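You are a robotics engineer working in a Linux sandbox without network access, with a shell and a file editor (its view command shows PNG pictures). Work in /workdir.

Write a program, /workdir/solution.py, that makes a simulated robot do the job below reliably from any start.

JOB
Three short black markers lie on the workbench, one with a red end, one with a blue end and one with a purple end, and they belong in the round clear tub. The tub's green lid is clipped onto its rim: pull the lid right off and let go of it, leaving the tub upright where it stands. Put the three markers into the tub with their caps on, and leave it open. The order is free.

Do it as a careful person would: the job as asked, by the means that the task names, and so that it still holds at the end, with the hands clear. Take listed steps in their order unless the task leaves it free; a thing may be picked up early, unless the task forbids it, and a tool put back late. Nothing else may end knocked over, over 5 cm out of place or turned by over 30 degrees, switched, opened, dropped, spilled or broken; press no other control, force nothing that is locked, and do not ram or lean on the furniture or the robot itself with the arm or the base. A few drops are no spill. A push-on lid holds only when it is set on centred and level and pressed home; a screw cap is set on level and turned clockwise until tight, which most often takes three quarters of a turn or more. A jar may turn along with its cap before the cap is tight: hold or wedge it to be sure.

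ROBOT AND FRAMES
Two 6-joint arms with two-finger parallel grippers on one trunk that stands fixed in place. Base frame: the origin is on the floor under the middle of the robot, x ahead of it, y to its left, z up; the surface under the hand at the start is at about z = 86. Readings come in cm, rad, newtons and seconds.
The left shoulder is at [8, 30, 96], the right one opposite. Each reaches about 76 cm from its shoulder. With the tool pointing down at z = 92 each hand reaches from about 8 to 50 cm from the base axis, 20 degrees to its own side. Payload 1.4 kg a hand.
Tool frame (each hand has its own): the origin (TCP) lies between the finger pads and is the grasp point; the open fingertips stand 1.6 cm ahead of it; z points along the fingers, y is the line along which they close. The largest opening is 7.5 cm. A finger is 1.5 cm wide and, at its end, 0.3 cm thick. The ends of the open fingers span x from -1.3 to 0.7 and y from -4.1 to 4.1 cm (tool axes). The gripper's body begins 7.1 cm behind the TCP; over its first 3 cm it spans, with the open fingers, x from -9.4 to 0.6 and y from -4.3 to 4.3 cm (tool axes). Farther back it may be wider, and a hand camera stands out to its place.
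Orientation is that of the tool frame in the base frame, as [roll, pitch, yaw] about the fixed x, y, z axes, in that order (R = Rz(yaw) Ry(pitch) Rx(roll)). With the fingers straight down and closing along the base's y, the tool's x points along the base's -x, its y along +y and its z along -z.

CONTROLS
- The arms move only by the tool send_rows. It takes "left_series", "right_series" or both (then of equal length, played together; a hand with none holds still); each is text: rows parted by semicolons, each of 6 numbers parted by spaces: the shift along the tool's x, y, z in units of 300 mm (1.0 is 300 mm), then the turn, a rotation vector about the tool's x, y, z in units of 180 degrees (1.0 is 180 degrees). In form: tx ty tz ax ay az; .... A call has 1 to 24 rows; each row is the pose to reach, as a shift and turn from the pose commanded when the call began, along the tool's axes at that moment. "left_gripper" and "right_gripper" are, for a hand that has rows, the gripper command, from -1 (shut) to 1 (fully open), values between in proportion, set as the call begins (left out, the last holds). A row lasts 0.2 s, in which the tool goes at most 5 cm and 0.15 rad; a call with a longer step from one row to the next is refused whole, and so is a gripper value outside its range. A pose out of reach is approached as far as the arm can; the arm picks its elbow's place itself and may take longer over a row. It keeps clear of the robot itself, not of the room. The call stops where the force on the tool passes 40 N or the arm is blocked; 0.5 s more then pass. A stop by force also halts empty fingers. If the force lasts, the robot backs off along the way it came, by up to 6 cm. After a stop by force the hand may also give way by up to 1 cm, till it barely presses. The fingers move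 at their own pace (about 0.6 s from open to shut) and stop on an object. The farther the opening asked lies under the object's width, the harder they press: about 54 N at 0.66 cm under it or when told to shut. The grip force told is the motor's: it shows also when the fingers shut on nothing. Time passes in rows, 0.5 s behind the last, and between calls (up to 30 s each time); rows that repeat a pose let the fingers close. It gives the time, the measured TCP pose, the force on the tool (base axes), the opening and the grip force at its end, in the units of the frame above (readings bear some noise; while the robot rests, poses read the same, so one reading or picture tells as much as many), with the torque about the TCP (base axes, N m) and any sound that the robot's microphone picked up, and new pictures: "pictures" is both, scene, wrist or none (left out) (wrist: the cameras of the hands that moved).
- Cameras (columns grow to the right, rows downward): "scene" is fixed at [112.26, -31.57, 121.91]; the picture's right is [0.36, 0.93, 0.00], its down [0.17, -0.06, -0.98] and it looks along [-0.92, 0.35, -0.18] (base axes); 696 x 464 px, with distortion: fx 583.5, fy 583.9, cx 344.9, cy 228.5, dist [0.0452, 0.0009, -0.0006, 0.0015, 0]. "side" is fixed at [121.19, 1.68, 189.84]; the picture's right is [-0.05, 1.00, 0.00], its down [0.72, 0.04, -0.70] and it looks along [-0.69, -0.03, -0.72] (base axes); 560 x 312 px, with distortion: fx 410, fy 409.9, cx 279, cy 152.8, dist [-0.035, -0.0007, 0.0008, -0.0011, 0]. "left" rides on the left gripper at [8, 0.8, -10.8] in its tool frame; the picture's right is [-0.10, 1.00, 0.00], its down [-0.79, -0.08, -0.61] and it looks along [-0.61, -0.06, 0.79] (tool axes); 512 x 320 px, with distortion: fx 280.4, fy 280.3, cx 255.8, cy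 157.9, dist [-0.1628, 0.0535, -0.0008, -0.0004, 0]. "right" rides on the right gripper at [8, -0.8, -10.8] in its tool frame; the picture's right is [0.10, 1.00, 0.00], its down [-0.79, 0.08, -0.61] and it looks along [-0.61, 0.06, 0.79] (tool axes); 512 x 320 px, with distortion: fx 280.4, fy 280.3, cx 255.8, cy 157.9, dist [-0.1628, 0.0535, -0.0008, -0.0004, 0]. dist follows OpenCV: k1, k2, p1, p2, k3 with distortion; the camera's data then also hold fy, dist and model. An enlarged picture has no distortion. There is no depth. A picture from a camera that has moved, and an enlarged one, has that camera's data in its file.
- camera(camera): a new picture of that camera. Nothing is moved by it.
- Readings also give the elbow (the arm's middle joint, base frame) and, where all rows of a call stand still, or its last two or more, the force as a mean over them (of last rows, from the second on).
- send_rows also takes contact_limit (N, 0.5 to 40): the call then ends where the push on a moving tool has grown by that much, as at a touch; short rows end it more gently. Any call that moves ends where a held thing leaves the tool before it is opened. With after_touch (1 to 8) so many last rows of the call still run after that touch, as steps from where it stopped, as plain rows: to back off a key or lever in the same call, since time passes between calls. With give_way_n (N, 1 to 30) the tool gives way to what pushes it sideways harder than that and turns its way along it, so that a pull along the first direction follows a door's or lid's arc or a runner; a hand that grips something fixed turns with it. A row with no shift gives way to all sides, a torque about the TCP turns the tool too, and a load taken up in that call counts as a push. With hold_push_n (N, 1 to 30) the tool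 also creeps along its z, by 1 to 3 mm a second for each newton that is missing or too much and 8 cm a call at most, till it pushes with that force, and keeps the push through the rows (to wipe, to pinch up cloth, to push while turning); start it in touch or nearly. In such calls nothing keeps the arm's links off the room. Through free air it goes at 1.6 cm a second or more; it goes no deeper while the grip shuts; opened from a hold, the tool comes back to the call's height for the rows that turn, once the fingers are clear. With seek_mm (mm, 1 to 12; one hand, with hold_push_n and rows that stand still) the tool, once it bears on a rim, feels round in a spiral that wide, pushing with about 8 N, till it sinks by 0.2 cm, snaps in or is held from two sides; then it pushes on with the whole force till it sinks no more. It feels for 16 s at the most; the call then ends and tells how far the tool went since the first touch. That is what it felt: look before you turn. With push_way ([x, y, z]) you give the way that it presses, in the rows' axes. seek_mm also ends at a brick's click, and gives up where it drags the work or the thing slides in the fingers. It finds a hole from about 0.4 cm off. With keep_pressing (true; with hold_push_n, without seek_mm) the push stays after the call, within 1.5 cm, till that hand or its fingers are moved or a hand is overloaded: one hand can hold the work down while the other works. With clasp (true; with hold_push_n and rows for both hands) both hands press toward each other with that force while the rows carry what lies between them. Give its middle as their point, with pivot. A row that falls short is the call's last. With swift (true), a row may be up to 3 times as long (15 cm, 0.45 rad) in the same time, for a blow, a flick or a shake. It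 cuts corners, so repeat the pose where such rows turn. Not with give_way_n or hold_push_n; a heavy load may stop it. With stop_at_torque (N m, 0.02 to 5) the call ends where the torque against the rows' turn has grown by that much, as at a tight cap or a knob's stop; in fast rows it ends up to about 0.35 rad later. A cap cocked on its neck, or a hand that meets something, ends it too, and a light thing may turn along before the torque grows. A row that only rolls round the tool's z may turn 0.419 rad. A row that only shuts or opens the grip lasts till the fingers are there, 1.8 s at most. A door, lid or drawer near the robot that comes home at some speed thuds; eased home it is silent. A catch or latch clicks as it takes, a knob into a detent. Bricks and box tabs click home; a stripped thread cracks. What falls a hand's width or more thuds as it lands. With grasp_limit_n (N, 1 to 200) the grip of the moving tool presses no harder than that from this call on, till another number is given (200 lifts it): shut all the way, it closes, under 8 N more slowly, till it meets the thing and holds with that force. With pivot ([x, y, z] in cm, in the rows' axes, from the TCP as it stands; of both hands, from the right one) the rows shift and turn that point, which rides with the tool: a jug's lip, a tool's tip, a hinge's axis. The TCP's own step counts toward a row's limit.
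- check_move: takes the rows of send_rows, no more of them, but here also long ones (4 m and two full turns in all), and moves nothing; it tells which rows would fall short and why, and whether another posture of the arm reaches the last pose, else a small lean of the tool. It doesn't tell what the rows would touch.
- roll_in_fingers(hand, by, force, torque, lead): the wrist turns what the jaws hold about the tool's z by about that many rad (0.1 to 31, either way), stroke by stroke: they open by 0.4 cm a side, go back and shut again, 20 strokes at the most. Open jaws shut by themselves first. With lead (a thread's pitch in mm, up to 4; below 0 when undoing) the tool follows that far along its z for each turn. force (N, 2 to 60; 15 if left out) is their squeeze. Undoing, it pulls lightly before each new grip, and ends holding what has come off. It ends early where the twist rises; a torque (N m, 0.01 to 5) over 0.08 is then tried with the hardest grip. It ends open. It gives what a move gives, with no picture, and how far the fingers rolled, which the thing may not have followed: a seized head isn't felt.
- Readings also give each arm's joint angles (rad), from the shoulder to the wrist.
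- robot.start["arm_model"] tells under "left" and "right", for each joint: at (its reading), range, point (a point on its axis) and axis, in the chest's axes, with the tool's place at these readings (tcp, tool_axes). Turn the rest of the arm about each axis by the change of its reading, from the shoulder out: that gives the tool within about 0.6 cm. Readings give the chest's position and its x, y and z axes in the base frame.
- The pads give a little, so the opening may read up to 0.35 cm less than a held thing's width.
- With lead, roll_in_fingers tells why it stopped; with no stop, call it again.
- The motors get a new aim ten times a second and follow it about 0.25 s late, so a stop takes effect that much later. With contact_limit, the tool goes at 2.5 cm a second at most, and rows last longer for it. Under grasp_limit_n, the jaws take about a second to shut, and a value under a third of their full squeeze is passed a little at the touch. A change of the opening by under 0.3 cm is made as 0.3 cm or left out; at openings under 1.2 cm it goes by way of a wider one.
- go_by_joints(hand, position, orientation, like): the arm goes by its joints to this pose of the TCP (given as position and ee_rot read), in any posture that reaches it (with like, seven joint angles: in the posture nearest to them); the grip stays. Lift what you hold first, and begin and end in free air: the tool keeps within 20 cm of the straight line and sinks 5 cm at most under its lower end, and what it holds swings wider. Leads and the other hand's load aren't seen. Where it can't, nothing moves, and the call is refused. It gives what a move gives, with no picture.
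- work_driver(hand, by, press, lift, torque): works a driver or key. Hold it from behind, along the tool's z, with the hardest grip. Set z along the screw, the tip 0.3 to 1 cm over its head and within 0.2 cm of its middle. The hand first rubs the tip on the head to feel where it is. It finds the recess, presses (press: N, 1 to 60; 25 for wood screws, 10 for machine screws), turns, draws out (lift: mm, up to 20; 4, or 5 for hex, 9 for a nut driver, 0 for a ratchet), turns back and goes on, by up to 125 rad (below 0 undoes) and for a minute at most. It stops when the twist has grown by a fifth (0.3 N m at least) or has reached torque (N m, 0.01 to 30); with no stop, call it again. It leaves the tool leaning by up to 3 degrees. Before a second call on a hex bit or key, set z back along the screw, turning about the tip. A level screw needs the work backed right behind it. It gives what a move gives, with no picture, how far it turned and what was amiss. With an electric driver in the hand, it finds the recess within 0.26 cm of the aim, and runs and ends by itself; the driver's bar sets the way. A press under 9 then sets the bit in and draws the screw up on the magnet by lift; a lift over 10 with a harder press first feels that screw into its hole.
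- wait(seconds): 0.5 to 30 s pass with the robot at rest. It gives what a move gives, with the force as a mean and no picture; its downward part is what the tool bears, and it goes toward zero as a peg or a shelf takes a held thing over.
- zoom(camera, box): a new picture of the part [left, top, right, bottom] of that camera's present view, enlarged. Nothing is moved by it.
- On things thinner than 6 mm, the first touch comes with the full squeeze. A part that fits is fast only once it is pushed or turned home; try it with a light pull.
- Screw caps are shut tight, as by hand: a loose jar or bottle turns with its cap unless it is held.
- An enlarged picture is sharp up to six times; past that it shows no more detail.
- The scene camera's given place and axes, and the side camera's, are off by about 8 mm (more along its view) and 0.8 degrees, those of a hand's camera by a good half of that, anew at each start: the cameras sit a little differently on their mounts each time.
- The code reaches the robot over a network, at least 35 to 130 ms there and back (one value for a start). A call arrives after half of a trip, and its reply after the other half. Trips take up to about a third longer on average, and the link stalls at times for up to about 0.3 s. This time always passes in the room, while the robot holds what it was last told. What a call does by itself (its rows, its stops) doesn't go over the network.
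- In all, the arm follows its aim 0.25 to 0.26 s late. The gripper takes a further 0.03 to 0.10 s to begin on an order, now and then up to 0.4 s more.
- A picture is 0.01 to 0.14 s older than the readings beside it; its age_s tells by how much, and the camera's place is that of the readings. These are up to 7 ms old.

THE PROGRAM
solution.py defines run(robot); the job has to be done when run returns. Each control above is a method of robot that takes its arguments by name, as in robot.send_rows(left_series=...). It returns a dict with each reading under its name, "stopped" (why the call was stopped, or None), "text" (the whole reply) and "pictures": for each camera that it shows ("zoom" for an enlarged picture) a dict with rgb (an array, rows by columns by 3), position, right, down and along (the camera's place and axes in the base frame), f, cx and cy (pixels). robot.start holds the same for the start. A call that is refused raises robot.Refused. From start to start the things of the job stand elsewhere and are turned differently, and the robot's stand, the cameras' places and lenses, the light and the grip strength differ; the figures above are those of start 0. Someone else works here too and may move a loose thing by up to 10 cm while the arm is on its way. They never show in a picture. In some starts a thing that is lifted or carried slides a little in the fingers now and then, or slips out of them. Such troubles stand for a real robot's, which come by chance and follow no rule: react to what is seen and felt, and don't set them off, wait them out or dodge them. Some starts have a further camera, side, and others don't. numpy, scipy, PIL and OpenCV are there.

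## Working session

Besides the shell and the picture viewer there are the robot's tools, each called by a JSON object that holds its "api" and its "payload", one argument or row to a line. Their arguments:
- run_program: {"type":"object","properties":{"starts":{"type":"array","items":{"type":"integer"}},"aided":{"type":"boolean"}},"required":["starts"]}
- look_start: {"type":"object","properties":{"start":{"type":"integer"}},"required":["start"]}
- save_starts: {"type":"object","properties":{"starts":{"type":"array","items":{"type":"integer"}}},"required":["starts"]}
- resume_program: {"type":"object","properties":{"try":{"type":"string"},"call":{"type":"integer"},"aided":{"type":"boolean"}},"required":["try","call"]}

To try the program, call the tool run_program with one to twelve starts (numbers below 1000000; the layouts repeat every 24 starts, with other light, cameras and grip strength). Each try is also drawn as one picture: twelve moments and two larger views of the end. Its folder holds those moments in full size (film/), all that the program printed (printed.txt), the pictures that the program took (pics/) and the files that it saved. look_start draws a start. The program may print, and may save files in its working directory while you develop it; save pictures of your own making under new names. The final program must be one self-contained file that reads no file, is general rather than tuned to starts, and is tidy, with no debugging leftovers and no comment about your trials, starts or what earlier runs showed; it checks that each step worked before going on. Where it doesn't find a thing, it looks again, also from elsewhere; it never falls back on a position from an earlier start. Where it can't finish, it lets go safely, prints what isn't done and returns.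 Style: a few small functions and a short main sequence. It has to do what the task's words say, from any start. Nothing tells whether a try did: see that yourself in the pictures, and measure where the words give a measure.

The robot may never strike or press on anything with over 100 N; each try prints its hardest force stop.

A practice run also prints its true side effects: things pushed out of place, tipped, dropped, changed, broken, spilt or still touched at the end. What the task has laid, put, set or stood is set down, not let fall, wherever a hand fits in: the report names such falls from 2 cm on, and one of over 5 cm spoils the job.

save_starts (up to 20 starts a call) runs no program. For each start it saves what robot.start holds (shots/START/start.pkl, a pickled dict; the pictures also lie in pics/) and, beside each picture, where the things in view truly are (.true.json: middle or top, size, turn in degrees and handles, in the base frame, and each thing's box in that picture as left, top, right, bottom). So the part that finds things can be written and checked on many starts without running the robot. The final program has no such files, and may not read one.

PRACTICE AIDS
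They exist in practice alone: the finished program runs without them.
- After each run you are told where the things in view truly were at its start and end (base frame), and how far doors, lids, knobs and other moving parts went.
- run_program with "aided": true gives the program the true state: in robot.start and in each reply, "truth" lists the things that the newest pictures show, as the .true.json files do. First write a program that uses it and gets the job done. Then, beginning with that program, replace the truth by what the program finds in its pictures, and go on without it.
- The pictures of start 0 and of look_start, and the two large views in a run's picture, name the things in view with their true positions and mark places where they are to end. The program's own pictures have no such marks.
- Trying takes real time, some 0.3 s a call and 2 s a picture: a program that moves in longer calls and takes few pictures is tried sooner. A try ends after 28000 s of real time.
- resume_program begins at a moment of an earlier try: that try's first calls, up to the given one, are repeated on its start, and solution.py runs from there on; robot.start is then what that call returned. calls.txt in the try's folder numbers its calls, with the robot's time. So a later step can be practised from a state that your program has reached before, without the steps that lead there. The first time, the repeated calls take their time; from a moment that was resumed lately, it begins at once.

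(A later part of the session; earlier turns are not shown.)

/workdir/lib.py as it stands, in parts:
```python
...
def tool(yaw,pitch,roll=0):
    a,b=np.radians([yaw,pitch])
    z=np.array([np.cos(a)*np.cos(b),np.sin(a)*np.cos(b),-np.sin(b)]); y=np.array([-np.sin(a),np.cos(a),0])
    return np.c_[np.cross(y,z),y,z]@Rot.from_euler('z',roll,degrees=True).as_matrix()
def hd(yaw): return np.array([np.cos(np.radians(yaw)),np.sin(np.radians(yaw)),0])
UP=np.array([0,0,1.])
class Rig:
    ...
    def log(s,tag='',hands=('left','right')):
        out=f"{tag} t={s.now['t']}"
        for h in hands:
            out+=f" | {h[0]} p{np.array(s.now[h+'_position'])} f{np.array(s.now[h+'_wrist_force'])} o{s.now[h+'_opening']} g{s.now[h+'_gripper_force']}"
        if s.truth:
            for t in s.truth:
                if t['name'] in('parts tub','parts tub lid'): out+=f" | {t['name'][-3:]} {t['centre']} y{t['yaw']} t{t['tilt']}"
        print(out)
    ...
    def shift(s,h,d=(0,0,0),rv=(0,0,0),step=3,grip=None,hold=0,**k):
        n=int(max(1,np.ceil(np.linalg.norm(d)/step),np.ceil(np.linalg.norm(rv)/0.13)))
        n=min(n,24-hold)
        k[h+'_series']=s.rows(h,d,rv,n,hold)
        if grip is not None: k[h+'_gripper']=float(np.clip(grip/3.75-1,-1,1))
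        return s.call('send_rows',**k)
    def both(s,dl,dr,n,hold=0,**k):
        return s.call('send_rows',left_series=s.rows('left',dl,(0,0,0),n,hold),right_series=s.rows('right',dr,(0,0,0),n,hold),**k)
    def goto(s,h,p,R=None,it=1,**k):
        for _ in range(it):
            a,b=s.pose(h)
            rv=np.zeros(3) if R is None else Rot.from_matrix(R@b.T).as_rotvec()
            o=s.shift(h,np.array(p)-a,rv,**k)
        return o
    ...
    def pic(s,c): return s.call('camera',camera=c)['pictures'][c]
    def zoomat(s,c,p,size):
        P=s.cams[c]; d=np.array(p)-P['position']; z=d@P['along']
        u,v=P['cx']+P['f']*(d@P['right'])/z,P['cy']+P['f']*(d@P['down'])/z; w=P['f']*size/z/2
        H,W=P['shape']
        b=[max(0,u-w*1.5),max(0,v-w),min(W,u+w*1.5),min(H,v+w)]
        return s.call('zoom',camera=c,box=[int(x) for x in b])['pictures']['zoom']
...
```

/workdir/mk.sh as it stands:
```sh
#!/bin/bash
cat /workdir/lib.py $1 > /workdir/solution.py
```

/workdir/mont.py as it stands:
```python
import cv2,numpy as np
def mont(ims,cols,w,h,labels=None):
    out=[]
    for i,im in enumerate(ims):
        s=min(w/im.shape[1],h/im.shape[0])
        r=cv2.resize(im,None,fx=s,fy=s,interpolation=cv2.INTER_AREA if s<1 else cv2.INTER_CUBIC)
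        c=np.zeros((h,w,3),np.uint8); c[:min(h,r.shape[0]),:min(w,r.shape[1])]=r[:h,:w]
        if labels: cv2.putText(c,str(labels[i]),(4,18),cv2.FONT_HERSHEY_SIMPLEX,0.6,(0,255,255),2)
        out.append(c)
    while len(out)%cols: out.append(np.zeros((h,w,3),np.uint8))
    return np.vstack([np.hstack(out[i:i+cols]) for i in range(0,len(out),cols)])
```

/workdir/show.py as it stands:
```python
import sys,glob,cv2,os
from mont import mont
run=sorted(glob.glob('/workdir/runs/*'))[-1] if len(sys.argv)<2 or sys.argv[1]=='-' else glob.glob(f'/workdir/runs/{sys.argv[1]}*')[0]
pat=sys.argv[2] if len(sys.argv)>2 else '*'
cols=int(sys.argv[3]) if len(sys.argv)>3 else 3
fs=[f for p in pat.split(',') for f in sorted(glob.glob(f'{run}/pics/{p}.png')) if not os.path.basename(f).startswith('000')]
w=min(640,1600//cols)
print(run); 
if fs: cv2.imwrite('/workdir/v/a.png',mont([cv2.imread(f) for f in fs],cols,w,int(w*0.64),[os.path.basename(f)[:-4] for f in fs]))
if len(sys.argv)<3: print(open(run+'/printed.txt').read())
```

{"api": "run_program", "payload": {
  "starts": [0],
  "aided": true
}}

```text
start 0: the program ran to its end; ended at 11 s after 13 calls; force stops 0; side effects: none; picture: runs/004_start0/film.png
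truly, at the start (base frame, cm): parts tub middle [50.1, -11.9, 91.5], turned 95.0 degrees; mini marker middle [47.3, 0.0, 86.9], turned -90.0 degrees; mini marker middle [53.3, 6.0, 86.9], turned -90.0 degrees; mini marker middle [47.3, 13.0, 86.9], turned -90.0 degrees; marker cap middle [44.3, 13.0, 86.9], turned -90.0 degrees; parts tub lid middle [50.1, -11.9, 96.7], turned 95.0 degrees; thick printed peg middle [65.5, -29.5, 87.5], turned -90.0 degrees; marker cap middle [50.3, 6.0, 86.9], turned -90.0 degrees; printed peg middle [67.0, -24.5, 87.5], turned -90.0 degrees; printed hook middle [68.1, -36.6, 86.4], turned -140.0 degrees; marker cap middle [44.3, 0.0, 86.9], turned -90.0 degrees; model kit runner middle [71.0, 21.0, 86.3], turned -84.0 degrees; model gear middle [72.5, 24.2, 86.3], turned -84.0 degrees; model wheel middle [69.7, 18.3, 86.3], turned -84.0 degrees; bent steel tab middle [72.2, 37.0, 88.7], turned to 40.0 degrees (shut -20.0, open 70.0); index card middle [68.0, -11.5, 86.1], turned -94.0 degrees
truly, at the end (base frame, cm): parts tub middle [50.1, -11.9, 91.5], turned 95.0 degrees; mini marker middle [47.3, 0.0, 86.9], turned -90.0 degrees; mini marker middle [53.3, 6.0, 86.9], turned -90.0 degrees; mini marker middle [47.3, 13.0, 86.9], turned -90.0 degrees; parts tub lid middle [50.1, -11.9, 96.7], turned 95.0 degrees; marker cap middle [50.3, 6.0, 86.9], turned -90.0 degrees; marker cap middle [44.3, 0.0, 86.9], turned -90.0 degrees; marker cap middle [44.3, 13.0, 86.9], turned -90.0 degrees; index card middle [68.5, 3.5, 86.1], turned -87.0 degrees; index card middle [68.0, -11.5, 86.1], turned -94.0 degrees; printed peg middle [67.0, -24.5, 87.5], turned -90.0 degrees; thick printed peg middle [65.5, -29.5, 87.5], turned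 -90.0 degrees; printed hook middle [68.1, -36.6, 86.4], turned -140.0 degrees; model wheel middle [69.7, 18.3, 86.3], turned -84.0 degrees; index card middle [79.0, 3.0, 86.1], turned -97.0 degrees; printed hook middle [75.1, -27.9, 86.4], turned -65.0 degrees
truly, parts that move: bent steel tab turns from -20 (shut) to 70 (open) degrees: 40 at the start, 40 to 40 on the way, 40 at the end
up t=1.6 | l p[ 36.66  29.96 100.14] f[-1.4  0.4 -2.7] o7.5 g0.0 | r p[ 36.81 -30.12 100.09] f[-1.3  0.7 -2.4] o7.5 g0.1 | tub [50.1, -11.9, 91.5] y95.0 t0 | lid [50.1, -11.9, 96.7] y95.0 t0
L t=3.1 | l p[ 51.36   2.01 102.88] f[-2.6  0.4  2.2] o7.5 g0.1 | r p[ 36.82 -30.11 100.1 ] f[-0.2  0.6 -2.7] o7.5 g0.1 | tub [50.1, -11.9, 91.5] y95.0 t0 | lid [50.1, -11.9, 96.7] y95.0 t0
R t=4.4 | l p[ 51.34   2.05 102.64] f[-3.   0.6  1.2] o7.5 g0.0 | r p[ 46.17 -24.21 100.75] f[ 7.  -2.2  2.7] o7.5 g0.1 | tub [50.1, -11.9, 91.5] y95.0 t0 | lid [50.1, -11.9, 96.7] y95.0 t0
t: 4.4
left_position: [51.34, 2.05, 102.64]
left_ee_rot: [-1.567, 0.017, 3.061]
left_wrist_force: [-3.0, 0.6, 1.2]
left_ft_torque: [-0.01, -0.04, 0.06]
left_opening: 7.5
left_gripper_force: 0.0
left_joint angles: [0.225, 0.866, 0.0, 1.381, -0.7, 0.147, 1.576]
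left_elbow: [27.49, 25.0, 113.08]
right_position: [46.17, -24.21, 100.75]
right_ee_rot: [3.131, 0.953, -1.892]
right_wrist_force: [7.0, -2.2, 2.7]
right_ft_torque: [-0.08, 0.15, -0.04]
right_opening: 7.5
right_gripper_force: 0.1
right_joint angles: [-0.127, 0.314, 0.0, 1.497, 1.084, 0.641, -1.258]
right_elbow: [16.1, -31.29, 121.09]
chest position: [-0.02, -0.0, 96.0]
chest axes: [[1.0, 0.0, 0.0], [0.0, 1.0, 0.0], [0.0, 0.0, 1.0]]
L t=7.2 | l p[51.04 -0.94 95.99] f[-5.1  1.4  2.1] o0.0 g41.1 | r p[ 46.17 -24.23 100.73] f[ 4.  -0.7  1.8] o7.5 g0.1 | tub [50.1, -11.9, 91.5] y95.0 t0 | lid [50.1, -11.9, 96.7] y95.0 t0
R t=9.9 | l p[51.04 -0.95 96.  ] f[-5.1  3.   1.9] o0.0 g41.6 | r p[ 47.32 -20.49  93.79] f[-0.3 -1.5  1.1] o7.5 g0.0 | tub [50.1, -11.9, 91.5] y95.0 t0 | lid [50.1, -11.9, 96.7] y95.0 t0
t: 9.9
left_position: [51.04, -0.95, 96.0]
left_ee_rot: [-1.567, -0.007, 3.053]
left_wrist_force: [-5.1, 3.0, 1.9]
left_mean force: [-5.0, 2.34, 2.07]
left_ft_torque: [0.0, -0.01, 0.0]
left_opening: 0.0
left_gripper_force: 41.6
left_joint angles: [0.283, 1.026, 0.0, 1.37, -0.845, 0.194, 1.597]
left_elbow: [29.58, 23.11, 109.71]
right_position: [47.32, -20.49, 93.79]
right_ee_rot: [-3.138, 0.96, -1.888]
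right_wrist_force: [-0.3, -1.5, 1.1]
right_mean force: [1.16, -1.22, 2.05]
right_ft_torque: [0.04, 0.06, 0.03]
right_opening: 7.5
right_gripper_force: 0.0
right_joint angles: [-0.026, 0.339, 0.0, 1.758, 0.653, 0.67, -1.087]
right_elbow: [16.8, -30.29, 120.91]
right joints allow a turn about the tool's z of: [3.316, -0.873]
chest position: [-0.02, -0.0, 96.0]
chest axes: [[1.0, 0.0, 0.0], [0.0, 1.0, 0.0], [0.0, 0.0, 1.0]]
```

```bash
cd /workdir; python3 show.py
```

```text
/workdir/runs/004_start0
up t=1.6 | l p[ 36.66  29.96 100.14] f[-1.4  0.4 -2.7] o7.5 g0.0 | r p[ 36.81 -30.12 100.09] f[-1.3  0.7 -2.4] o7.5 g0.1 | tub [50.1, -11.9, 91.5] y95.0 t0 | lid [50.1, -11.9, 96.7] y95.0 t0
L t=3.1 | l p[ 51.36   2.01 102.88] f[-2.6  0.4  2.2] o7.5 g0.1 | r p[ 36.82 -30.11 100.1 ] f[-0.2  0.6 -2.7] o7.5 g0.1 | tub [50.1, -11.9, 91.5] y95.0 t0 | lid [50.1, -11.9, 96.7] y95.0 t0
R t=4.4 | l p[ 51.34   2.05 102.64] f[-3.   0.6  1.2] o7.5 g0.0 | r p[ 46.17 -24.21 100.75] f[ 7.  -2.2  2.7] o7.5 g0.1 | tub [50.1, -11.9, 91.5] y95.0 t0 | lid [50.1, -11.9, 96.7] y95.0 t0
t: 4.4
left_position: [51.34, 2.05, 102.64]
left_ee_rot: [-1.567, 0.017, 3.061]
left_wrist_force: [-3.0, 0.6, 1.2]
left_ft_torque: [-0.01, -0.04, 0.06]
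left_opening: 7.5
left_gripper_force: 0.0
left_joint angles: [0.225, 0.866, 0.0, 1.381, -0.7, 0.147, 1.576]
left_elbow: [27.49, 25.0, 113.08]
right_position: [46.17, -24.21, 100.75]
right_ee_rot: [3.131, 0.953, -1.892]
right_wrist_force: [7.0, -2.2, 2.7]
right_ft_torque: [-0.08, 0.15, -0.04]
right_opening: 7.5
right_gripper_force: 0.1
right_joint angles: [-0.127, 0.314, 0.0, 1.497, 1.084, 0.641, -1.258]
right_elbow: [16.1, -31.29, 121.09]
chest position: [-0.02, -0.0, 96.0]
chest axes: [[1.0, 0.0, 0.0], [0.0, 1.0, 0.0], [0.0, 0.0, 1.0]]
L t=7.2 | l p[51.04 -0.94 95.99] f[-5.1  1.4  2.1] o0.0 g41.1 | r p[ 46.17 -24.23 100.73] f[ 4.  -0.7  1.8] o7.5 g0.1 | tub [50.1, -11.9, 91.5] y95.0 t0 | lid [50.1, -11.9, 96.7] y95.0 t0
R t=9.9 | l p[51.04 -0.95 96.  ] f[-5.1  3.   1.9] o0.0 g41.6 | r p[ 47.32 -20.49  93.79] f[-0.3 -1.5  1.1] o7.5 g0.0 | tub [50.1, -11.9, 91.5] y95.0 t0 | lid [50.1, -11.9, 96.7] y95.0 t0
t: 9.9
left_position: [51.04, -0.95, 96.0]
left_ee_rot: [-1.567, -0.007, 3.053]
left_wrist_force: [-5.1, 3.0, 1.9]
left_mean force: [-5.0, 2.34, 2.07]
left_ft_torque: [0.0, -0.01, 0.0]
left_opening: 0.0
left_gripper_force: 41.6
left_joint angles: [0.283, 1.026, 0.0, 1.37, -0.845, 0.194, 1.597]
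left_elbow: [29.58, 23.11, 109.71]
right_position: [47.32, -20.49, 93.79]
right_ee_rot: [-3.138, 0.96, -1.888]
right_wrist_force: [-0.3, -1.5, 1.1]
right_mean force: [1.16, -1.22, 2.05]
right_ft_torque: [0.04, 0.06, 0.03]
right_opening: 7.5
right_gripper_force: 0.0
right_joint angles: [-0.026, 0.339, 0.0, 1.758, 0.653, 0.67, -1.087]
right_elbow: [16.8, -30.29, 120.91]
right joints allow a turn about the tool's z of: [3.316, -0.873]
chest position: [-0.02, -0.0, 96.0]
chest axes: [[1.0, 0.0, 0.0], [0.0, 1.0, 0.0], [0.0, 0.0, 1.0]]
```

View /workdir/v/a.png

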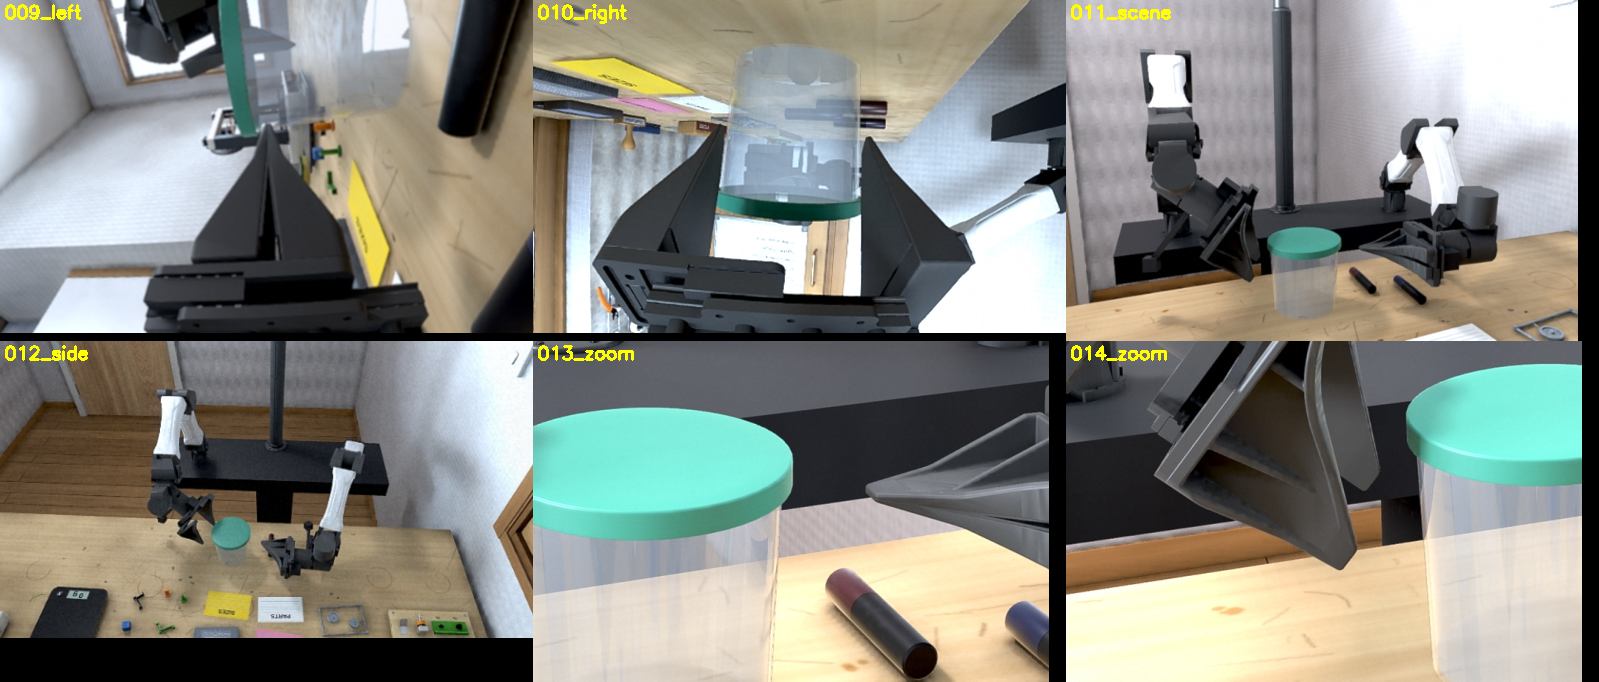

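```bash
cd /workdir; cat runs/004_start0/calls.txt | tr '\n' ';'; cat > e2.py <<'E'
def run(robot):
    g=Rig(robot); c=np.array([50.1,-11.9,0])
    g.goto('left',c-hd(-95)*8.0+UP*95.2,tool(-95,0,-90),it=2,hold=2); g.log('L')
    g.goto('right',c-hd(72)*6.5+UP*93.8,tool(72,25,0),it=2,hold=2); g.log('R')
    g.pic('left'); g.zoomat('scene',c+UP*95,13)
    for i in range(5):
        g.shift('right',hd(72)*0.4,hold=1); g.log('r',['right'])
    g.pic('right'); g.zoomat('scene',c+UP*95,13)
    for i in range(8):
        g.shift('left',hd(-95)*0.4,hold=1); g.log('l')
    g.pic('left'); g.zoomat('scene',c+UP*95,13)
E
./mk.sh e2.py
```

```text
1 1.6 s send_rows;2 3.1 s go_by_joints;3 4.4 s go_by_joints;4 6.0 s send_rows;5 7.2 s send_rows;6 8.8 s send_rows;7 9.9 s send_rows;8 10.0 s camera;9 10.1 s camera;10 10.2 s camera;11 10.3 s camera;12 10.4 s zoom;13 10.5 s zoom;
```

{"api": "resume_program", "payload": {
  "try": "004_start0",
  "call": 7,
  "aided": true
}}

```text
start 0: the program ran to its end; ended at 29 s after 23 calls; force stops 0; side effects: tub is still touched; picture: runs/005_start0/film.png
truly, at the start (base frame, cm): parts tub middle [50.1, -11.9, 91.5], turned 95.0 degrees; mini marker middle [47.3, 0.0, 86.9], turned -90.0 degrees; mini marker middle [53.3, 6.0, 86.9], turned -90.0 degrees; mini marker middle [47.3, 13.0, 86.9], turned -90.0 degrees; marker cap middle [44.3, 13.0, 86.9], turned -90.0 degrees; parts tub lid middle [50.1, -11.9, 96.7], turned 95.0 degrees; thick printed peg middle [65.5, -29.5, 87.5], turned -90.0 degrees; marker cap middle [50.3, 6.0, 86.9], turned -90.0 degrees; printed peg middle [67.0, -24.5, 87.5], turned -90.0 degrees; printed hook middle [68.1, -36.6, 86.4], turned -140.0 degrees; marker cap middle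 [44.3, 0.0, 86.9], turned -90.0 degrees; model kit runner middle [71.0, 21.0, 86.3], turned -84.0 degrees; model gear middle [72.5, 24.2, 86.3], turned -84.0 degrees; model wheel middle [69.7, 18.3, 86.3], turned -84.0 degrees; bent steel tab middle [72.2, 37.0, 88.7], turned to 40.0 degrees (shut -20.0, open 70.0); index card middle [68.0, -11.5, 86.1], turned -94.0 degrees
truly, at the end (base frame, cm): parts tub middle [50.8, -12.1, 91.7], turned 94.0 degrees; mini marker middle [47.3, 0.0, 86.9], turned -90.0 degrees; mini marker middle [53.3, 6.0, 86.9], turned -90.0 degrees; mini marker middle [47.3, 13.0, 86.9], turned -90.0 degrees; parts tub lid middle [50.8, -12.3, 96.9], turned 94.0 degrees; marker cap middle [44.3, 0.0, 86.9], turned -90.0 degrees; marker cap middle [50.3, 6.0, 86.9], turned -90.0 degrees; index card middle [68.0, -11.5, 86.1], turned -94.0 degrees; index card middle [68.5, 3.5, 86.1], turned -87.0 degrees; printed peg middle [67.0, -24.5, 87.5], turned -90.0 degrees; thick printed peg middle [65.5, -29.5, 87.5], turned -90.0 degrees; marker cap middle [44.3, 13.0, 86.9], turned -90.0 degrees; printed base plate middle [78.5, -13.5, 86.6], turned -86.0 degrees; printed hook middle [68.1, -36.6, 86.4], turned -140.0 degrees; index card middle [79.0, 3.0, 86.1], turned -97.0 degrees; printed hook middle [75.1, -27.9, 86.4], turned -65.0 degrees
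truly, parts that move: bent steel tab turns from -20 (shut) to 70 (open) degrees: 40 at the start, 40 to 40 on the way, 40 at the end
r p[ 47.31 -20.48  93.77] f[ 0.1 -0.6  1.3] o7.5 g0.1 | tub [50.1, -11.9, 91.5] y95.0 t0 | lid [50.1, -11.9, 96.7] y95.0 t0
R t=15.1 | l p[50.9  -3.98 95.19] f[-5.5  2.1  2. ] o0.0 g41.3 | r p[ 47.98 -18.11  93.59] f[ 0.2 -1.4  1.7] o7.5 g0.1 | tub [50.1, -11.9, 91.5] y95.0 t0 | lid [50.1, -11.9, 96.7] y95.0 t0
r t=16.3 | r p[ 48.11 -17.65  93.73] f[ 0.8 -0.6  0.1] o7.5 g0.0 | tub [50.1, -11.9, 91.5] y95.0 t0 | lid [50.1, -11.9, 96.7] y95.0 t0
r t=17.3 | r p[ 48.18 -17.18  93.84] f[ 0.  -1.6  0.6] o7.5 g0.0 | tub [50.1, -11.9, 91.5] y95.0 t0 | lid [50.1, -11.9, 96.7] y95.0 t0
r t=18.4 | r p[ 48.27 -16.84  93.92] f[-2.1  0.   0.8] o7.5 g0.1 | tub [50.1, -11.7, 91.5] y96.0 t0 | lid [50.1, -11.7, 96.7] y96.0 t0
r t=19.4 | r p[ 48.33 -16.44  93.94] f[-1.  -0.8  0.8] o7.5 g0.0 | tub [50.2, -11.3, 91.5] y96.0 t0 | lid [50.2, -11.3, 96.7] y96.0 t0
r t=20.3 | r p[ 48.4  -16.17  93.86] f[-2.8 -1.2  0.3] o7.5 g0.0 | tub [50.3, -11.1, 91.5] y97.0 t0 | lid [50.3, -11.1, 96.7] y97.0 t0
l t=21.5 | l p[50.89 -4.04 95.17] f[-4.2  2.9  1.4] o0.0 g41.3 | r p[ 48.4  -16.17  93.85] f[-2.1 -1.2  1.3] o7.5 g0.0 | tub [50.3, -11.1, 91.5] y97.0 t0 | lid [50.3, -11.1, 96.7] y97.0 t0
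l t=22.5 | l p[50.94 -4.16 95.24] f[-6.3  4.3  0.9] o0.0 g41.5 | r p[ 48.43 -16.21  93.81] f[-1.6 -0.7  1.1] o7.5 g0.1 | tub [50.3, -11.2, 91.5] y96.0 t0 | lid [50.3, -11.2, 96.7] y96.0 t0
l t=23.5 | l p[51.03 -4.26 95.23] f[-5.9  4.1  1.9] o0.0 g41.6 | r p[ 48.46 -16.25  93.77] f[-2.  -0.6  0.8] o7.5 g0.0 | tub [50.4, -11.2, 91.5] y96.0 t0 | lid [50.4, -11.3, 96.7] y96.0 t0
l t=24.5 | l p[51.15 -4.51 95.38] f[-6.3  6.1  1.7] o0.0 g41.6 | r p[ 48.54 -16.42  93.75] f[-2.2 -2.6  0.5] o7.5 g0.1 | tub [50.5, -11.4, 91.5] y95.0 t1 | lid [50.5, -11.5, 96.8] y95.0 t1
l t=25.5 | l p[51.2  -4.69 95.48] f[-5.5  6.6  0.7] o0.0 g41.3 | r p[ 48.59 -16.54  93.69] f[-2.4 -3.3  1.1] o7.5 g0.0 | tub [50.6, -11.5, 91.6] y95.0 t2 | lid [50.5, -11.7, 96.8] y95.0 t2
l t=26.5 | l p[51.34 -4.92 95.57] f[-6.3  6.   2.9] o0.0 g41.8 | r p[ 48.65 -16.69  93.65] f[-1.7 -2.6  0.7] o7.5 g0.0 | tub [50.7, -11.7, 91.6] y95.0 t2 | lid [50.6, -11.9, 96.8] y95.0 t2
l t=27.5 | l p[51.45 -5.17 95.65] f[-3.1  6.8  1.8] o0.0 g41.7 | r p[ 48.74 -16.88  93.61] f[-2.9 -2.3  0.7] o7.5 g0.1 | tub [50.8, -11.9, 91.7] y94.0 t3 | lid [50.7, -12.2, 96.9] y94.0 t3
l t=28.4 | l p[51.5  -5.35 95.73] f[-5.   7.9  2.4] o0.0 g41.6 | r p[ 48.79 -17.    93.55] f[-2.1 -3.9  3. ] o7.5 g0.1 | tub [50.8, -12.1, 91.7] y94.0 t3 | lid [50.8, -12.3, 96.9] y94.0 t3
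```

```bash
cd /workdir; python3 show.py - '*' 2
```

```text
/workdir/runs/005_start0
```

View /workdir/v/a.png

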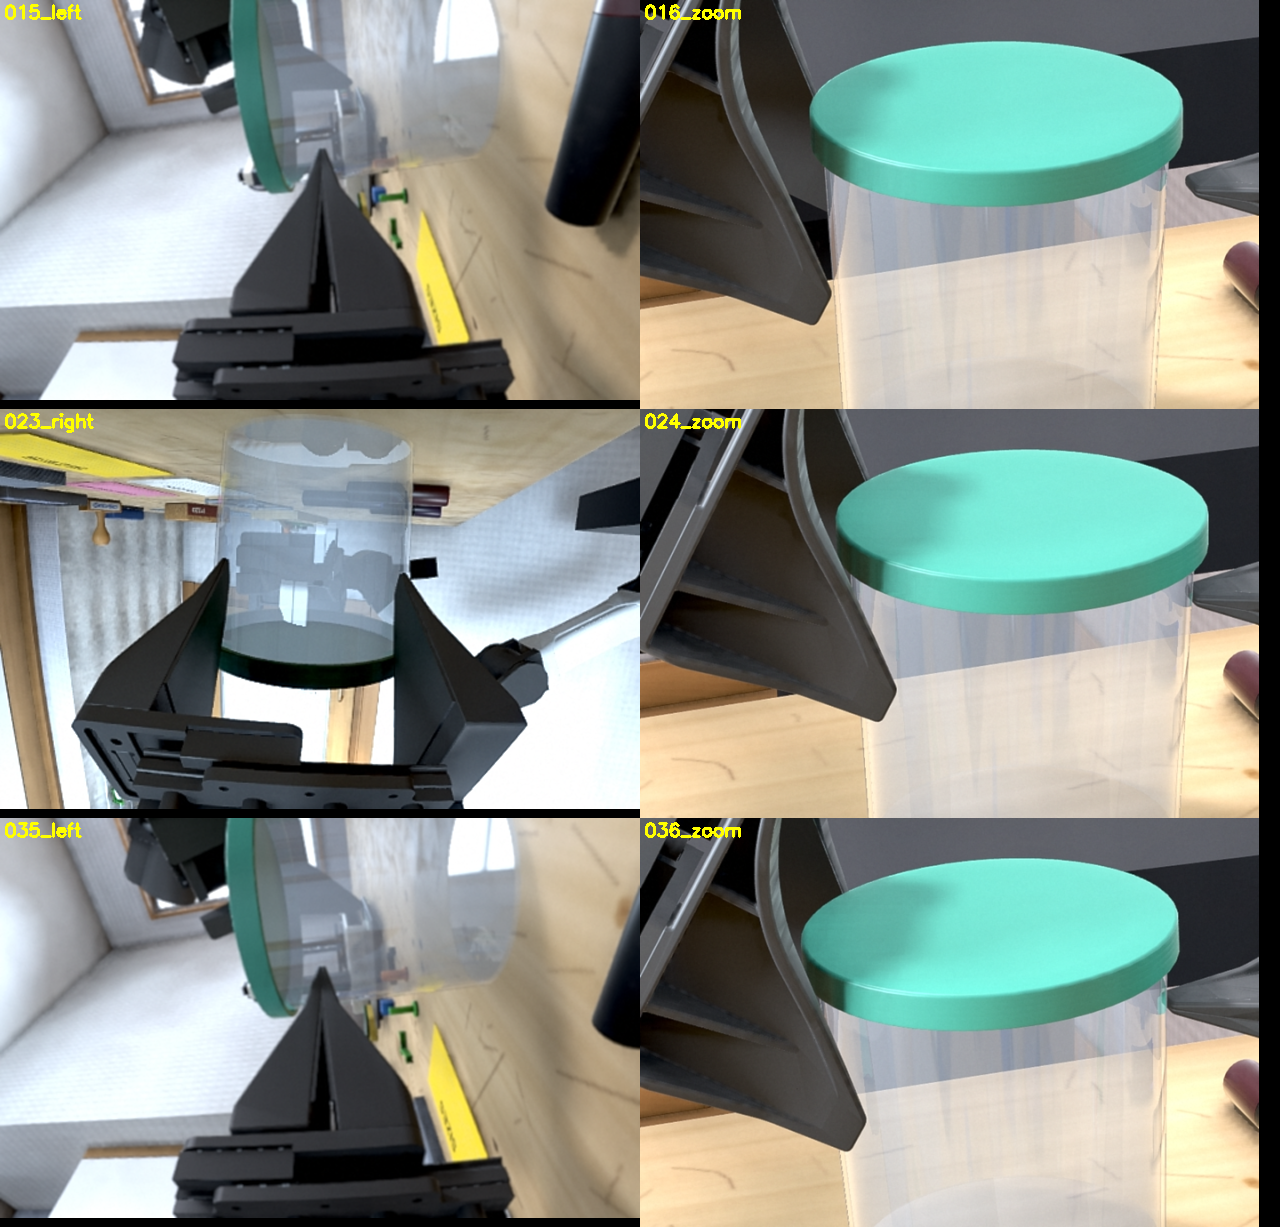

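```bash
cd /workdir; tail -5 runs/005_start0/calls.txt | tr '\n' ';'; cat > e3.py <<'E'
def run(robot):
    g=Rig(robot); c=np.array([50.5,-11.9,0])
    g.both(hd(-100)*1.5-UP*0.4,hd(76)*3+UP*0.4,6,2); g.log('push')
    g.pic('left')
    for o in(1.3,1.8,2.4,3.2):
        g.shift('left',grip=o,hold=3); g.log('open')
        if o>1.5: g.pic('left')
    g.zoomat('scene',c+UP*95,13)
E
./mk.sh e3.py
```

```text
26 26.5 s send_rows;27 27.5 s send_rows;28 28.4 s send_rows;29 28.5 s camera;30 28.6 s zoom;
```

{"api": "resume_program", "payload": {
  "try": "005_start0",
  "call": 28,
  "aided": true
}}

```text
start 0: the program ran to its end; ended at 37 s after 10 calls; force stops 0; side effects: tub is still touched; picture: runs/006_start0/film.png
truly, at the start (base frame, cm): parts tub middle [50.1, -11.9, 91.5], turned 95.0 degrees; mini marker middle [47.3, 0.0, 86.9], turned -90.0 degrees; mini marker middle [53.3, 6.0, 86.9], turned -90.0 degrees; mini marker middle [47.3, 13.0, 86.9], turned -90.0 degrees; marker cap middle [44.3, 13.0, 86.9], turned -90.0 degrees; parts tub lid middle [50.1, -11.9, 96.7], turned 95.0 degrees; thick printed peg middle [65.5, -29.5, 87.5], turned -90.0 degrees; marker cap middle [50.3, 6.0, 86.9], turned -90.0 degrees; printed peg middle [67.0, -24.5, 87.5], turned -90.0 degrees; printed hook middle [68.1, -36.6, 86.4], turned -140.0 degrees; marker cap middle [44.3, 0.0, 86.9], turned -90.0 degrees; model kit runner middle [71.0, 21.0, 86.3], turned -84.0 degrees; model gear middle [72.5, 24.2, 86.3], turned -84.0 degrees; model wheel middle [69.7, 18.3, 86.3], turned -84.0 degrees; bent steel tab middle [72.2, 37.0, 88.7], turned to 40.0 degrees (shut -20.0, open 70.0); index card middle [68.0, -11.5, 86.1], turned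 -94.0 degrees
truly, at the end (base frame, cm): parts tub middle [51.8, -12.1, 91.8], turned 89.0 degrees; mini marker middle [47.3, 0.0, 86.9], turned -90.0 degrees; mini marker middle [53.3, 6.0, 86.9], turned -90.0 degrees; mini marker middle [47.3, 13.0, 86.9], turned -90.0 degrees; parts tub lid middle [51.7, -12.4, 97.0], turned 89.0 degrees; marker cap middle [44.3, 0.0, 86.9], turned -90.0 degrees; marker cap middle [50.3, 6.0, 86.9], turned -90.0 degrees; index card middle [68.0, -11.5, 86.1], turned -94.0 degrees; index card middle [68.5, 3.5, 86.1], turned -87.0 degrees; printed peg middle [67.0, -24.5, 87.5], turned -90.0 degrees; thick printed peg middle [65.5, -29.5, 87.5], turned -90.0 degrees; marker cap middle [44.3, 13.0, 86.9], turned -90.0 degrees; printed base plate middle [78.5, -13.5, 86.6], turned -86.0 degrees; index card middle [79.0, 3.0, 86.1], turned -97.0 degrees; printed hook middle [68.1, -36.6, 86.4], turned -140.0 degrees; printed hook middle [75.1, -27.9, 86.4], turned -65.0 degrees
truly, parts that move: bent steel tab turns from -20 (shut) to 70 (open) degrees: 40 at the start, 40 to 40 on the way, 40 at the end
push t=30.6 | l p[52.46 -5.73 95.7 ] f[-2.9 11.4  3.1] o0.0 g41.1 | r p[ 49.12 -16.61  92.94] f[ -8.5 -10.9   2. ] o7.5 g0.2 | tub [51.6, -12.2, 91.7] y89.0 t2 | lid [51.5, -12.5, 96.9] y89.0 t2
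open t=32.3 | l p[52.57 -5.72 95.8 ] f[-3.7 11.4  3.7] o1.24 g0.1 | r p[ 49.23 -16.52  92.91] f[ -6.7 -10.4   1.6] o7.5 g0.2 | tub [51.7, -12.1, 91.8] y89.0 t4 | lid [51.6, -12.5, 97.0] y89.0 t4
open t=33.7 | l p[52.61 -5.71 95.81] f[-1.  10.9  3. ] o1.73 g0.1 | r p[ 49.26 -16.51  92.9 ] f[ -7.1 -11.1   2. ] o7.5 g0.5 | tub [51.7, -12.1, 91.8] y89.0 t4 | lid [51.7, -12.5, 97.0] y89.0 t4
open t=35.4 | l p[52.66 -5.74 95.88] f[ 2.8 10.5  2.9] o2.38 g0.2 | r p[ 49.31 -16.51  92.91] f[ -7.3 -11.1   1.4] o7.5 g0.4 | tub [51.8, -12.1, 91.8] y89.0 t4 | lid [51.7, -12.5, 97.0] y89.0 t4
open t=37.1 | l p[52.65 -5.71 95.89] f[-1.2 11.4  3.8] o3.13 g0.1 | r p[ 49.33 -16.49  92.9 ] f[ -7.5 -10.8   2.1] o7.5 g0.0 | tub [51.8, -12.1, 91.8] y89.0 t4 | lid [51.7, -12.4, 97.0] y89.0 t4
```

```bash
cd /workdir; python3 show.py - '*' 3
```

```text
/workdir/runs/006_start0
```

View /workdir/v/a.png

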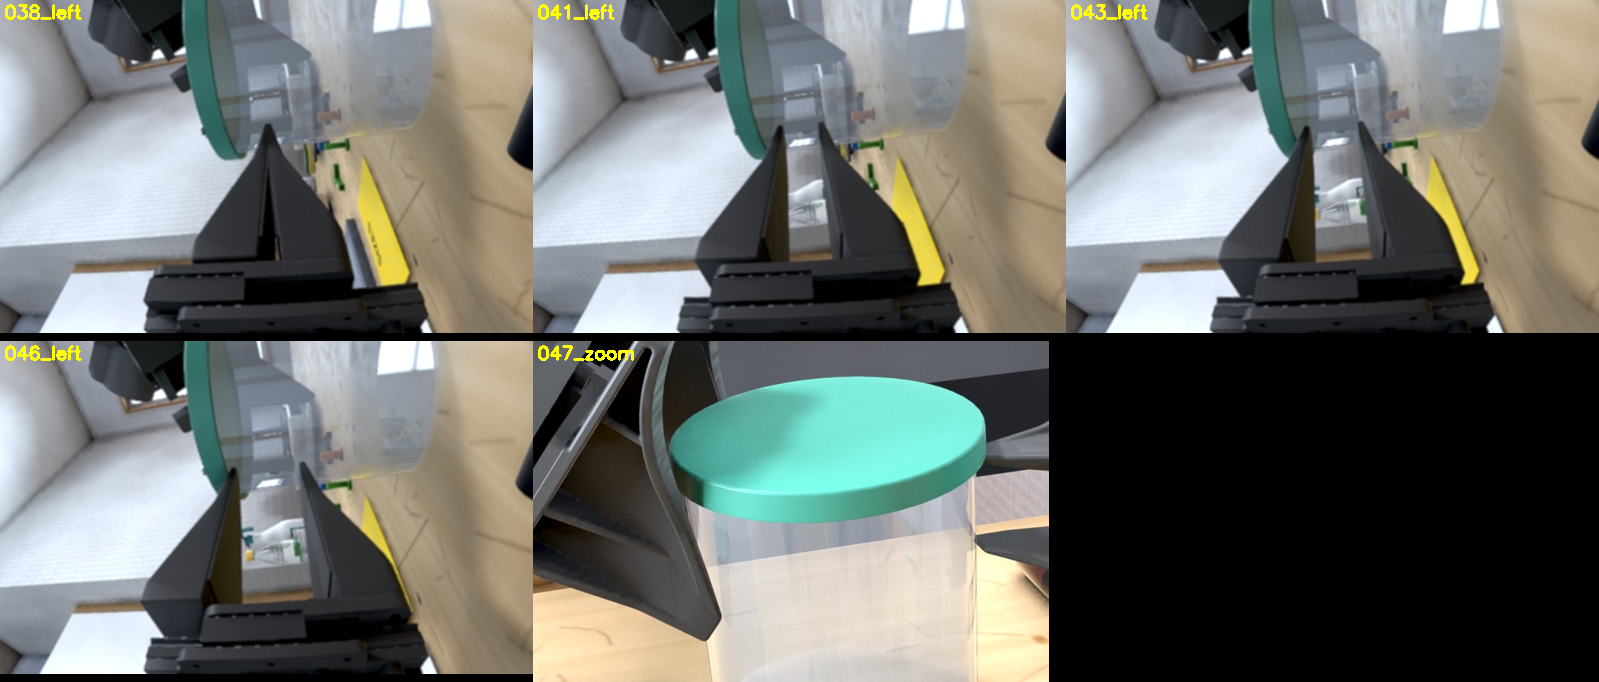

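```bash
cd /workdir; cat > vis.py <<'E'
LID_R,LID_H=5.85,1.1
def axes(P): return np.array([P['right'],P['down'],P['along']],float)
def intr(P): return np.array([[P['f'],0,P['cx']],[0,P.get('fy',P['f']),P['cy']],[0,0,1.]]),np.array(P.get('dist',np.zeros(5)),float)
def rays(P,uv):
    K,D=intr(P)
    n=cv2.undistortPointsIter(np.array(uv,float).reshape(-1,1,2),K,D,None,None,(3,30,1e-7)).reshape(-1,2)
    d=np.c_[n,np.ones(len(n))]@axes(P)
    return d/np.linalg.norm(d,axis=1,keepdims=True)
def project(P,X):
    K,D=intr(P); c=(np.array(X,float).reshape(-1,3)-P['position'])@axes(P).T
    c[:,2]=np.maximum(c[:,2],0.5*np.linalg.norm(c[:,:2],axis=1)+1e-3)
    return cv2.projectPoints(c,np.zeros(3),np.zeros(3),K,D)[0].reshape(-1,2)
def greenness(rgb):
    f=cv2.GaussianBlur(rgb.astype(np.float32),(0,0),0.7); r,g,b=f[...,0],f[...,1],f[...,2]
    return np.where((b>0.5*g)&(b<1.1*g),(g-r)/(g+r+20),0)
def lid_edge(P,thr=0.17):
    s=greenness(P['rgb']); k=3
    m=(cv2.resize(s,None,fx=k,fy=k,interpolation=cv2.INTER_LINEAR)>thr).astype(np.uint8)
    cs=cv2.findContours(m,cv2.RETR_EXTERNAL,cv2.CHAIN_APPROX_NONE)[0]
    c=(max(cs,key=cv2.contourArea)[::4,0]+0.5)/k-0.5
    H,W=s.shape
    return c[(c[:,0]>2)&(c[:,0]<W-3)&(c[:,1]>2)&(c[:,1]<H-3)]
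def frame(n):
    n=np.array(n,float)/np.linalg.norm(n); a=np.cross([0,1,0.01],n); a/=np.linalg.norm(a)
    return np.array([a,np.cross(n,a),n])
def rims(c,n,N=360):
    a=np.linspace(0,2*np.pi,N,endpoint=False); F=frame(n)
    ring=np.c_[np.cos(a),np.sin(a),0*a]@F
    return [c+ring*(LID_R-0.04)+F[2]*(LID_H/2-0.04),c+ring*LID_R-F[2]*LID_H/2]
def fit_lid(P,c0,n0=(0,0,1),w=(0.3,3)):
    from scipy.spatial import cKDTree
    d=rays(P,lid_edge(P)); o=np.array(P['position'])
    def res(x):
        V=np.vstack(rims(x[:3],[x[3],x[4],1]))-o; V/=np.linalg.norm(V,axis=1,keepdims=True)
        i=cKDTree(V).query(d)[1]; j=i//360*360+(i+1)%360; k=i//360*360+(i-1)%360
        m=np.cross(V[j],V[k]); m/=np.linalg.norm(m,axis=1,keepdims=True)
        e=(d*m).sum(1); far=np.linalg.norm(d-V[i],axis=1)
        e=np.where(far>np.abs(e)+0.006,np.sign(e)*far,e)
        return np.r_[e*P['f'],w[0]*(x[:3]-c0),w[1]*(x[3:]-np.array(n0[:2]))]
    x=np.r_[c0,n0[:2]].astype(float)
    for sc in(10,3,1): r=least_squares(res,x,loss='cauchy',f_scale=sc,diff_step=None,x_scale=[1,1,1,.1,.1]); x=r.x
    n=np.r_[x[3:],1]; e=np.abs(r.fun[:-5])
    return x[:3],n/np.linalg.norm(n),np.mean(e<1.2)
def draw_lid(P,c,n):
    im=cv2.resize(P['rgb'][:,:,::-1],None,fx=2,fy=2,interpolation=cv2.INTER_CUBIC)
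    for r in rims(c,n,120):
        for u in project(P,r): cv2.circle(im,(int(u[0]*2+1),int(u[1]*2+1)),1,(0,0,255),-1)
    return im
E
cat > dev.py <<'E'
import json,glob
exec(open('/workdir/lib.py').read()); exec(open('/workdir/vis.py').read())
from mont import mont
def load(run,name):
    f=glob.glob(f'/workdir/runs/{run}*/pics/{name}*.png')[0]
    P={k:(np.array(v) if isinstance(v,list) else v) for k,v in json.load(open(f[:-3]+'json')).items()}
    P['rgb']=cv2.imread(f)[:,:,::-1].copy(); return P
E
python3 -c "
from dev import *
ims=[]
for run,n,c in [('004','009',[50.1,-11.9,96.65]),('004','010',[50.1,-11.9,96.65]),('005','015',[50.1,-11.9,96.65]),('005','035',[50.8,-12.3,96.85]),('006','038',[51.5,-12.5,96.9]),('006','046',[51.7,-12.4,97])]:
    P=load(run,n); a,b,q=fit_lid(P,np.array(c)); print(n,a-c,np.degrees(b[:2]),q); ims.append(draw_lid(P,a,b))
cv2.imwrite('v/a.png',mont(ims,3,560,350))
"
```

```text
009 [0.07 7.5  0.53] [1.37 8.96] 0.8693467336683417
010 [0.31 0.62 0.36] [-0.69  0.61] 0.96875
015 [-1.11  0.25  2.36] [-1.13 13.02] 0.592436974789916
035 [-1.59  0.22  0.9 ] [ 0.83 -3.92] 0.8537549407114624
038 [-0.17 -0.39  3.31] [-4.64 17.86] 0.5958333333333333
046 [ 0.68 -5.08  3.64] [1.2  6.64] 0.6146788990825688
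```

View /workdir/v/a.png

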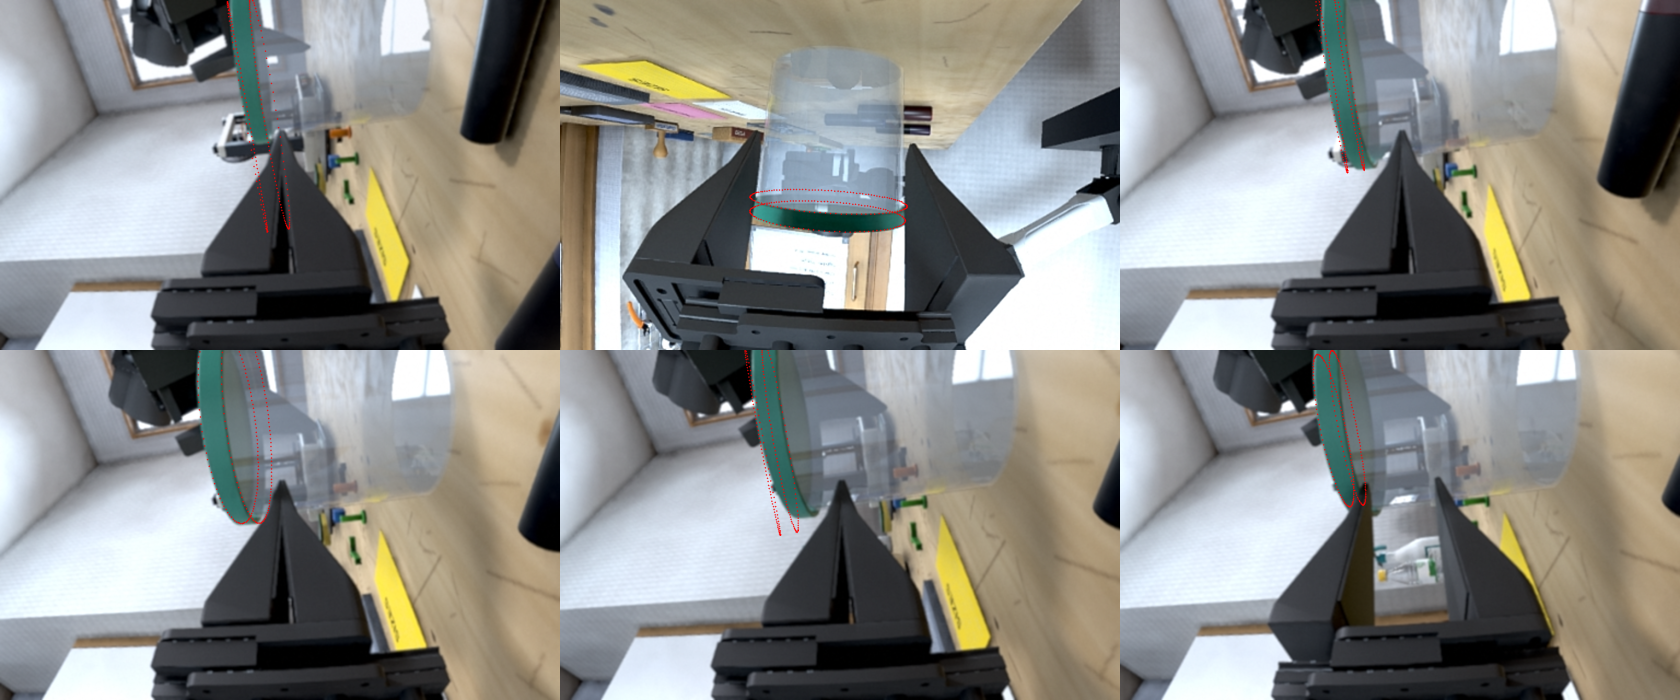

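```bash
cd /workdir; python3 - <<'E'
s=open('vis.py').read()
a=s.index('def fit_lid'); b=s.index('def draw_lid')
s=s[:a]+'''def lid_outline(c,n,o):
    F=frame(n); v=F@(o-c); mid=np.arctan2(v[1],v[0]); half=np.arccos(min(0.99,LID_R/np.hypot(v[0],v[1]))) if np.hypot(v[0],v[1])>LID_R else 0.01
    def arc(a,b,r,h):
        t=np.linspace(a,b,40); return np.c_[r*np.cos(t),r*np.sin(t),0*t+h]
    end=mid-half+(2*np.pi if v[2]>LID_H/2 else 0)
    return c+np.vstack([arc(mid-half,mid+half,LID_R,-LID_H/2),arc(mid+half,end,LID_R-0.03,LID_H/2-0.03)])@F
def fit_lid(P,c0,n0=(0,0,1),w=(0.3,3)):
    d=rays(P,lid_edge(P)); o=np.array(P['position']); V=frame(d.mean(0))
    flat=lambda X:(lambda q:P['f']*q[:,:2]/np.maximum(q[:,2:],0.05*np.linalg.norm(q,axis=1,keepdims=True)))(X@V.T)
    pts=flat(d)
    def res(x):
        poly=flat(lid_outline(x[:3],[x[3],x[4],1],o)-o)
        a=poly[None]; e=np.roll(poly,-1,0)[None]-a; p=pts[:,None]-a
        t=np.clip((p*e).sum(2)/((e*e).sum(2)+1e-9),0,1)
        dist=np.linalg.norm(p-t[...,None]*e,axis=2).min(1)
        cross=((p[...,1]>0)!=(p[...,1]>e[...,1]))&(p[...,0]<p[...,1]*e[...,0]/(e[...,1]+1e-12))
        return np.r_[np.where(cross.sum(1)%2,-dist,dist),w[0]*(x[:3]-c0),w[1]*(x[3:]-np.array(n0[:2]))]
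    best=None
    for dz in(0,-1,1):
        x=np.r_[c0+UP*dz,n0[:2]].astype(float)
        for sc in(20,4,1): r=least_squares(res,x,loss='cauchy',f_scale=sc,x_scale=[1,1,1,.1,.1],max_nfev=25); x=r.x
        if best is None or r.cost<best.cost: best=r
    x=best.x; n=np.r_[x[3:],1]; e=np.abs(best.fun[:-5])
    return x[:3],n/np.linalg.norm(n),np.mean(e<1.2)
'''+s[b:]
open('vis.py','w').write(s)
E
time python3 -c "
from dev import *
ims=[]
for run,n,c in [('004','009',[50.1,-11.9,96.65]),('004','010',[50.1,-11.9,96.65]),('005','015',[50.1,-11.9,96.65]),('005','035',[50.8,-12.3,96.85]),('006','038',[51.5,-12.5,96.9]),('006','046',[51.7,-12.4,97])]:
    P=load(run,n); a,b,q=fit_lid(P,np.array(c)); print(n,a-c,np.degrees(b[:2]),q); ims.append(draw_lid(P,a,b))
cv2.imwrite('v/a.png',mont(ims,3,480,300))
"
```

```text
009 [-1.43  0.13  1.09] [1.14 0.99] 0.914572864321608
010 [0.43 1.08 0.58] [-1.1 -0.6] 0.9955357142857143
015 [-1.16 -0.22  1.28] [0.71 1.55] 0.8613445378151261
035 [-1.45 -0.14  1.16] [ 0.52 -2.26] 0.849802371541502
038 [-1.93  0.28  1.03] [ 0.03 -1.18] 0.8458333333333333
046 [-1.76 -0.55  1.26] [-0.89 -1.91] 0.8073394495412844
real	0m5.143s
user	0m3.957s
sys	0m0.133s
```

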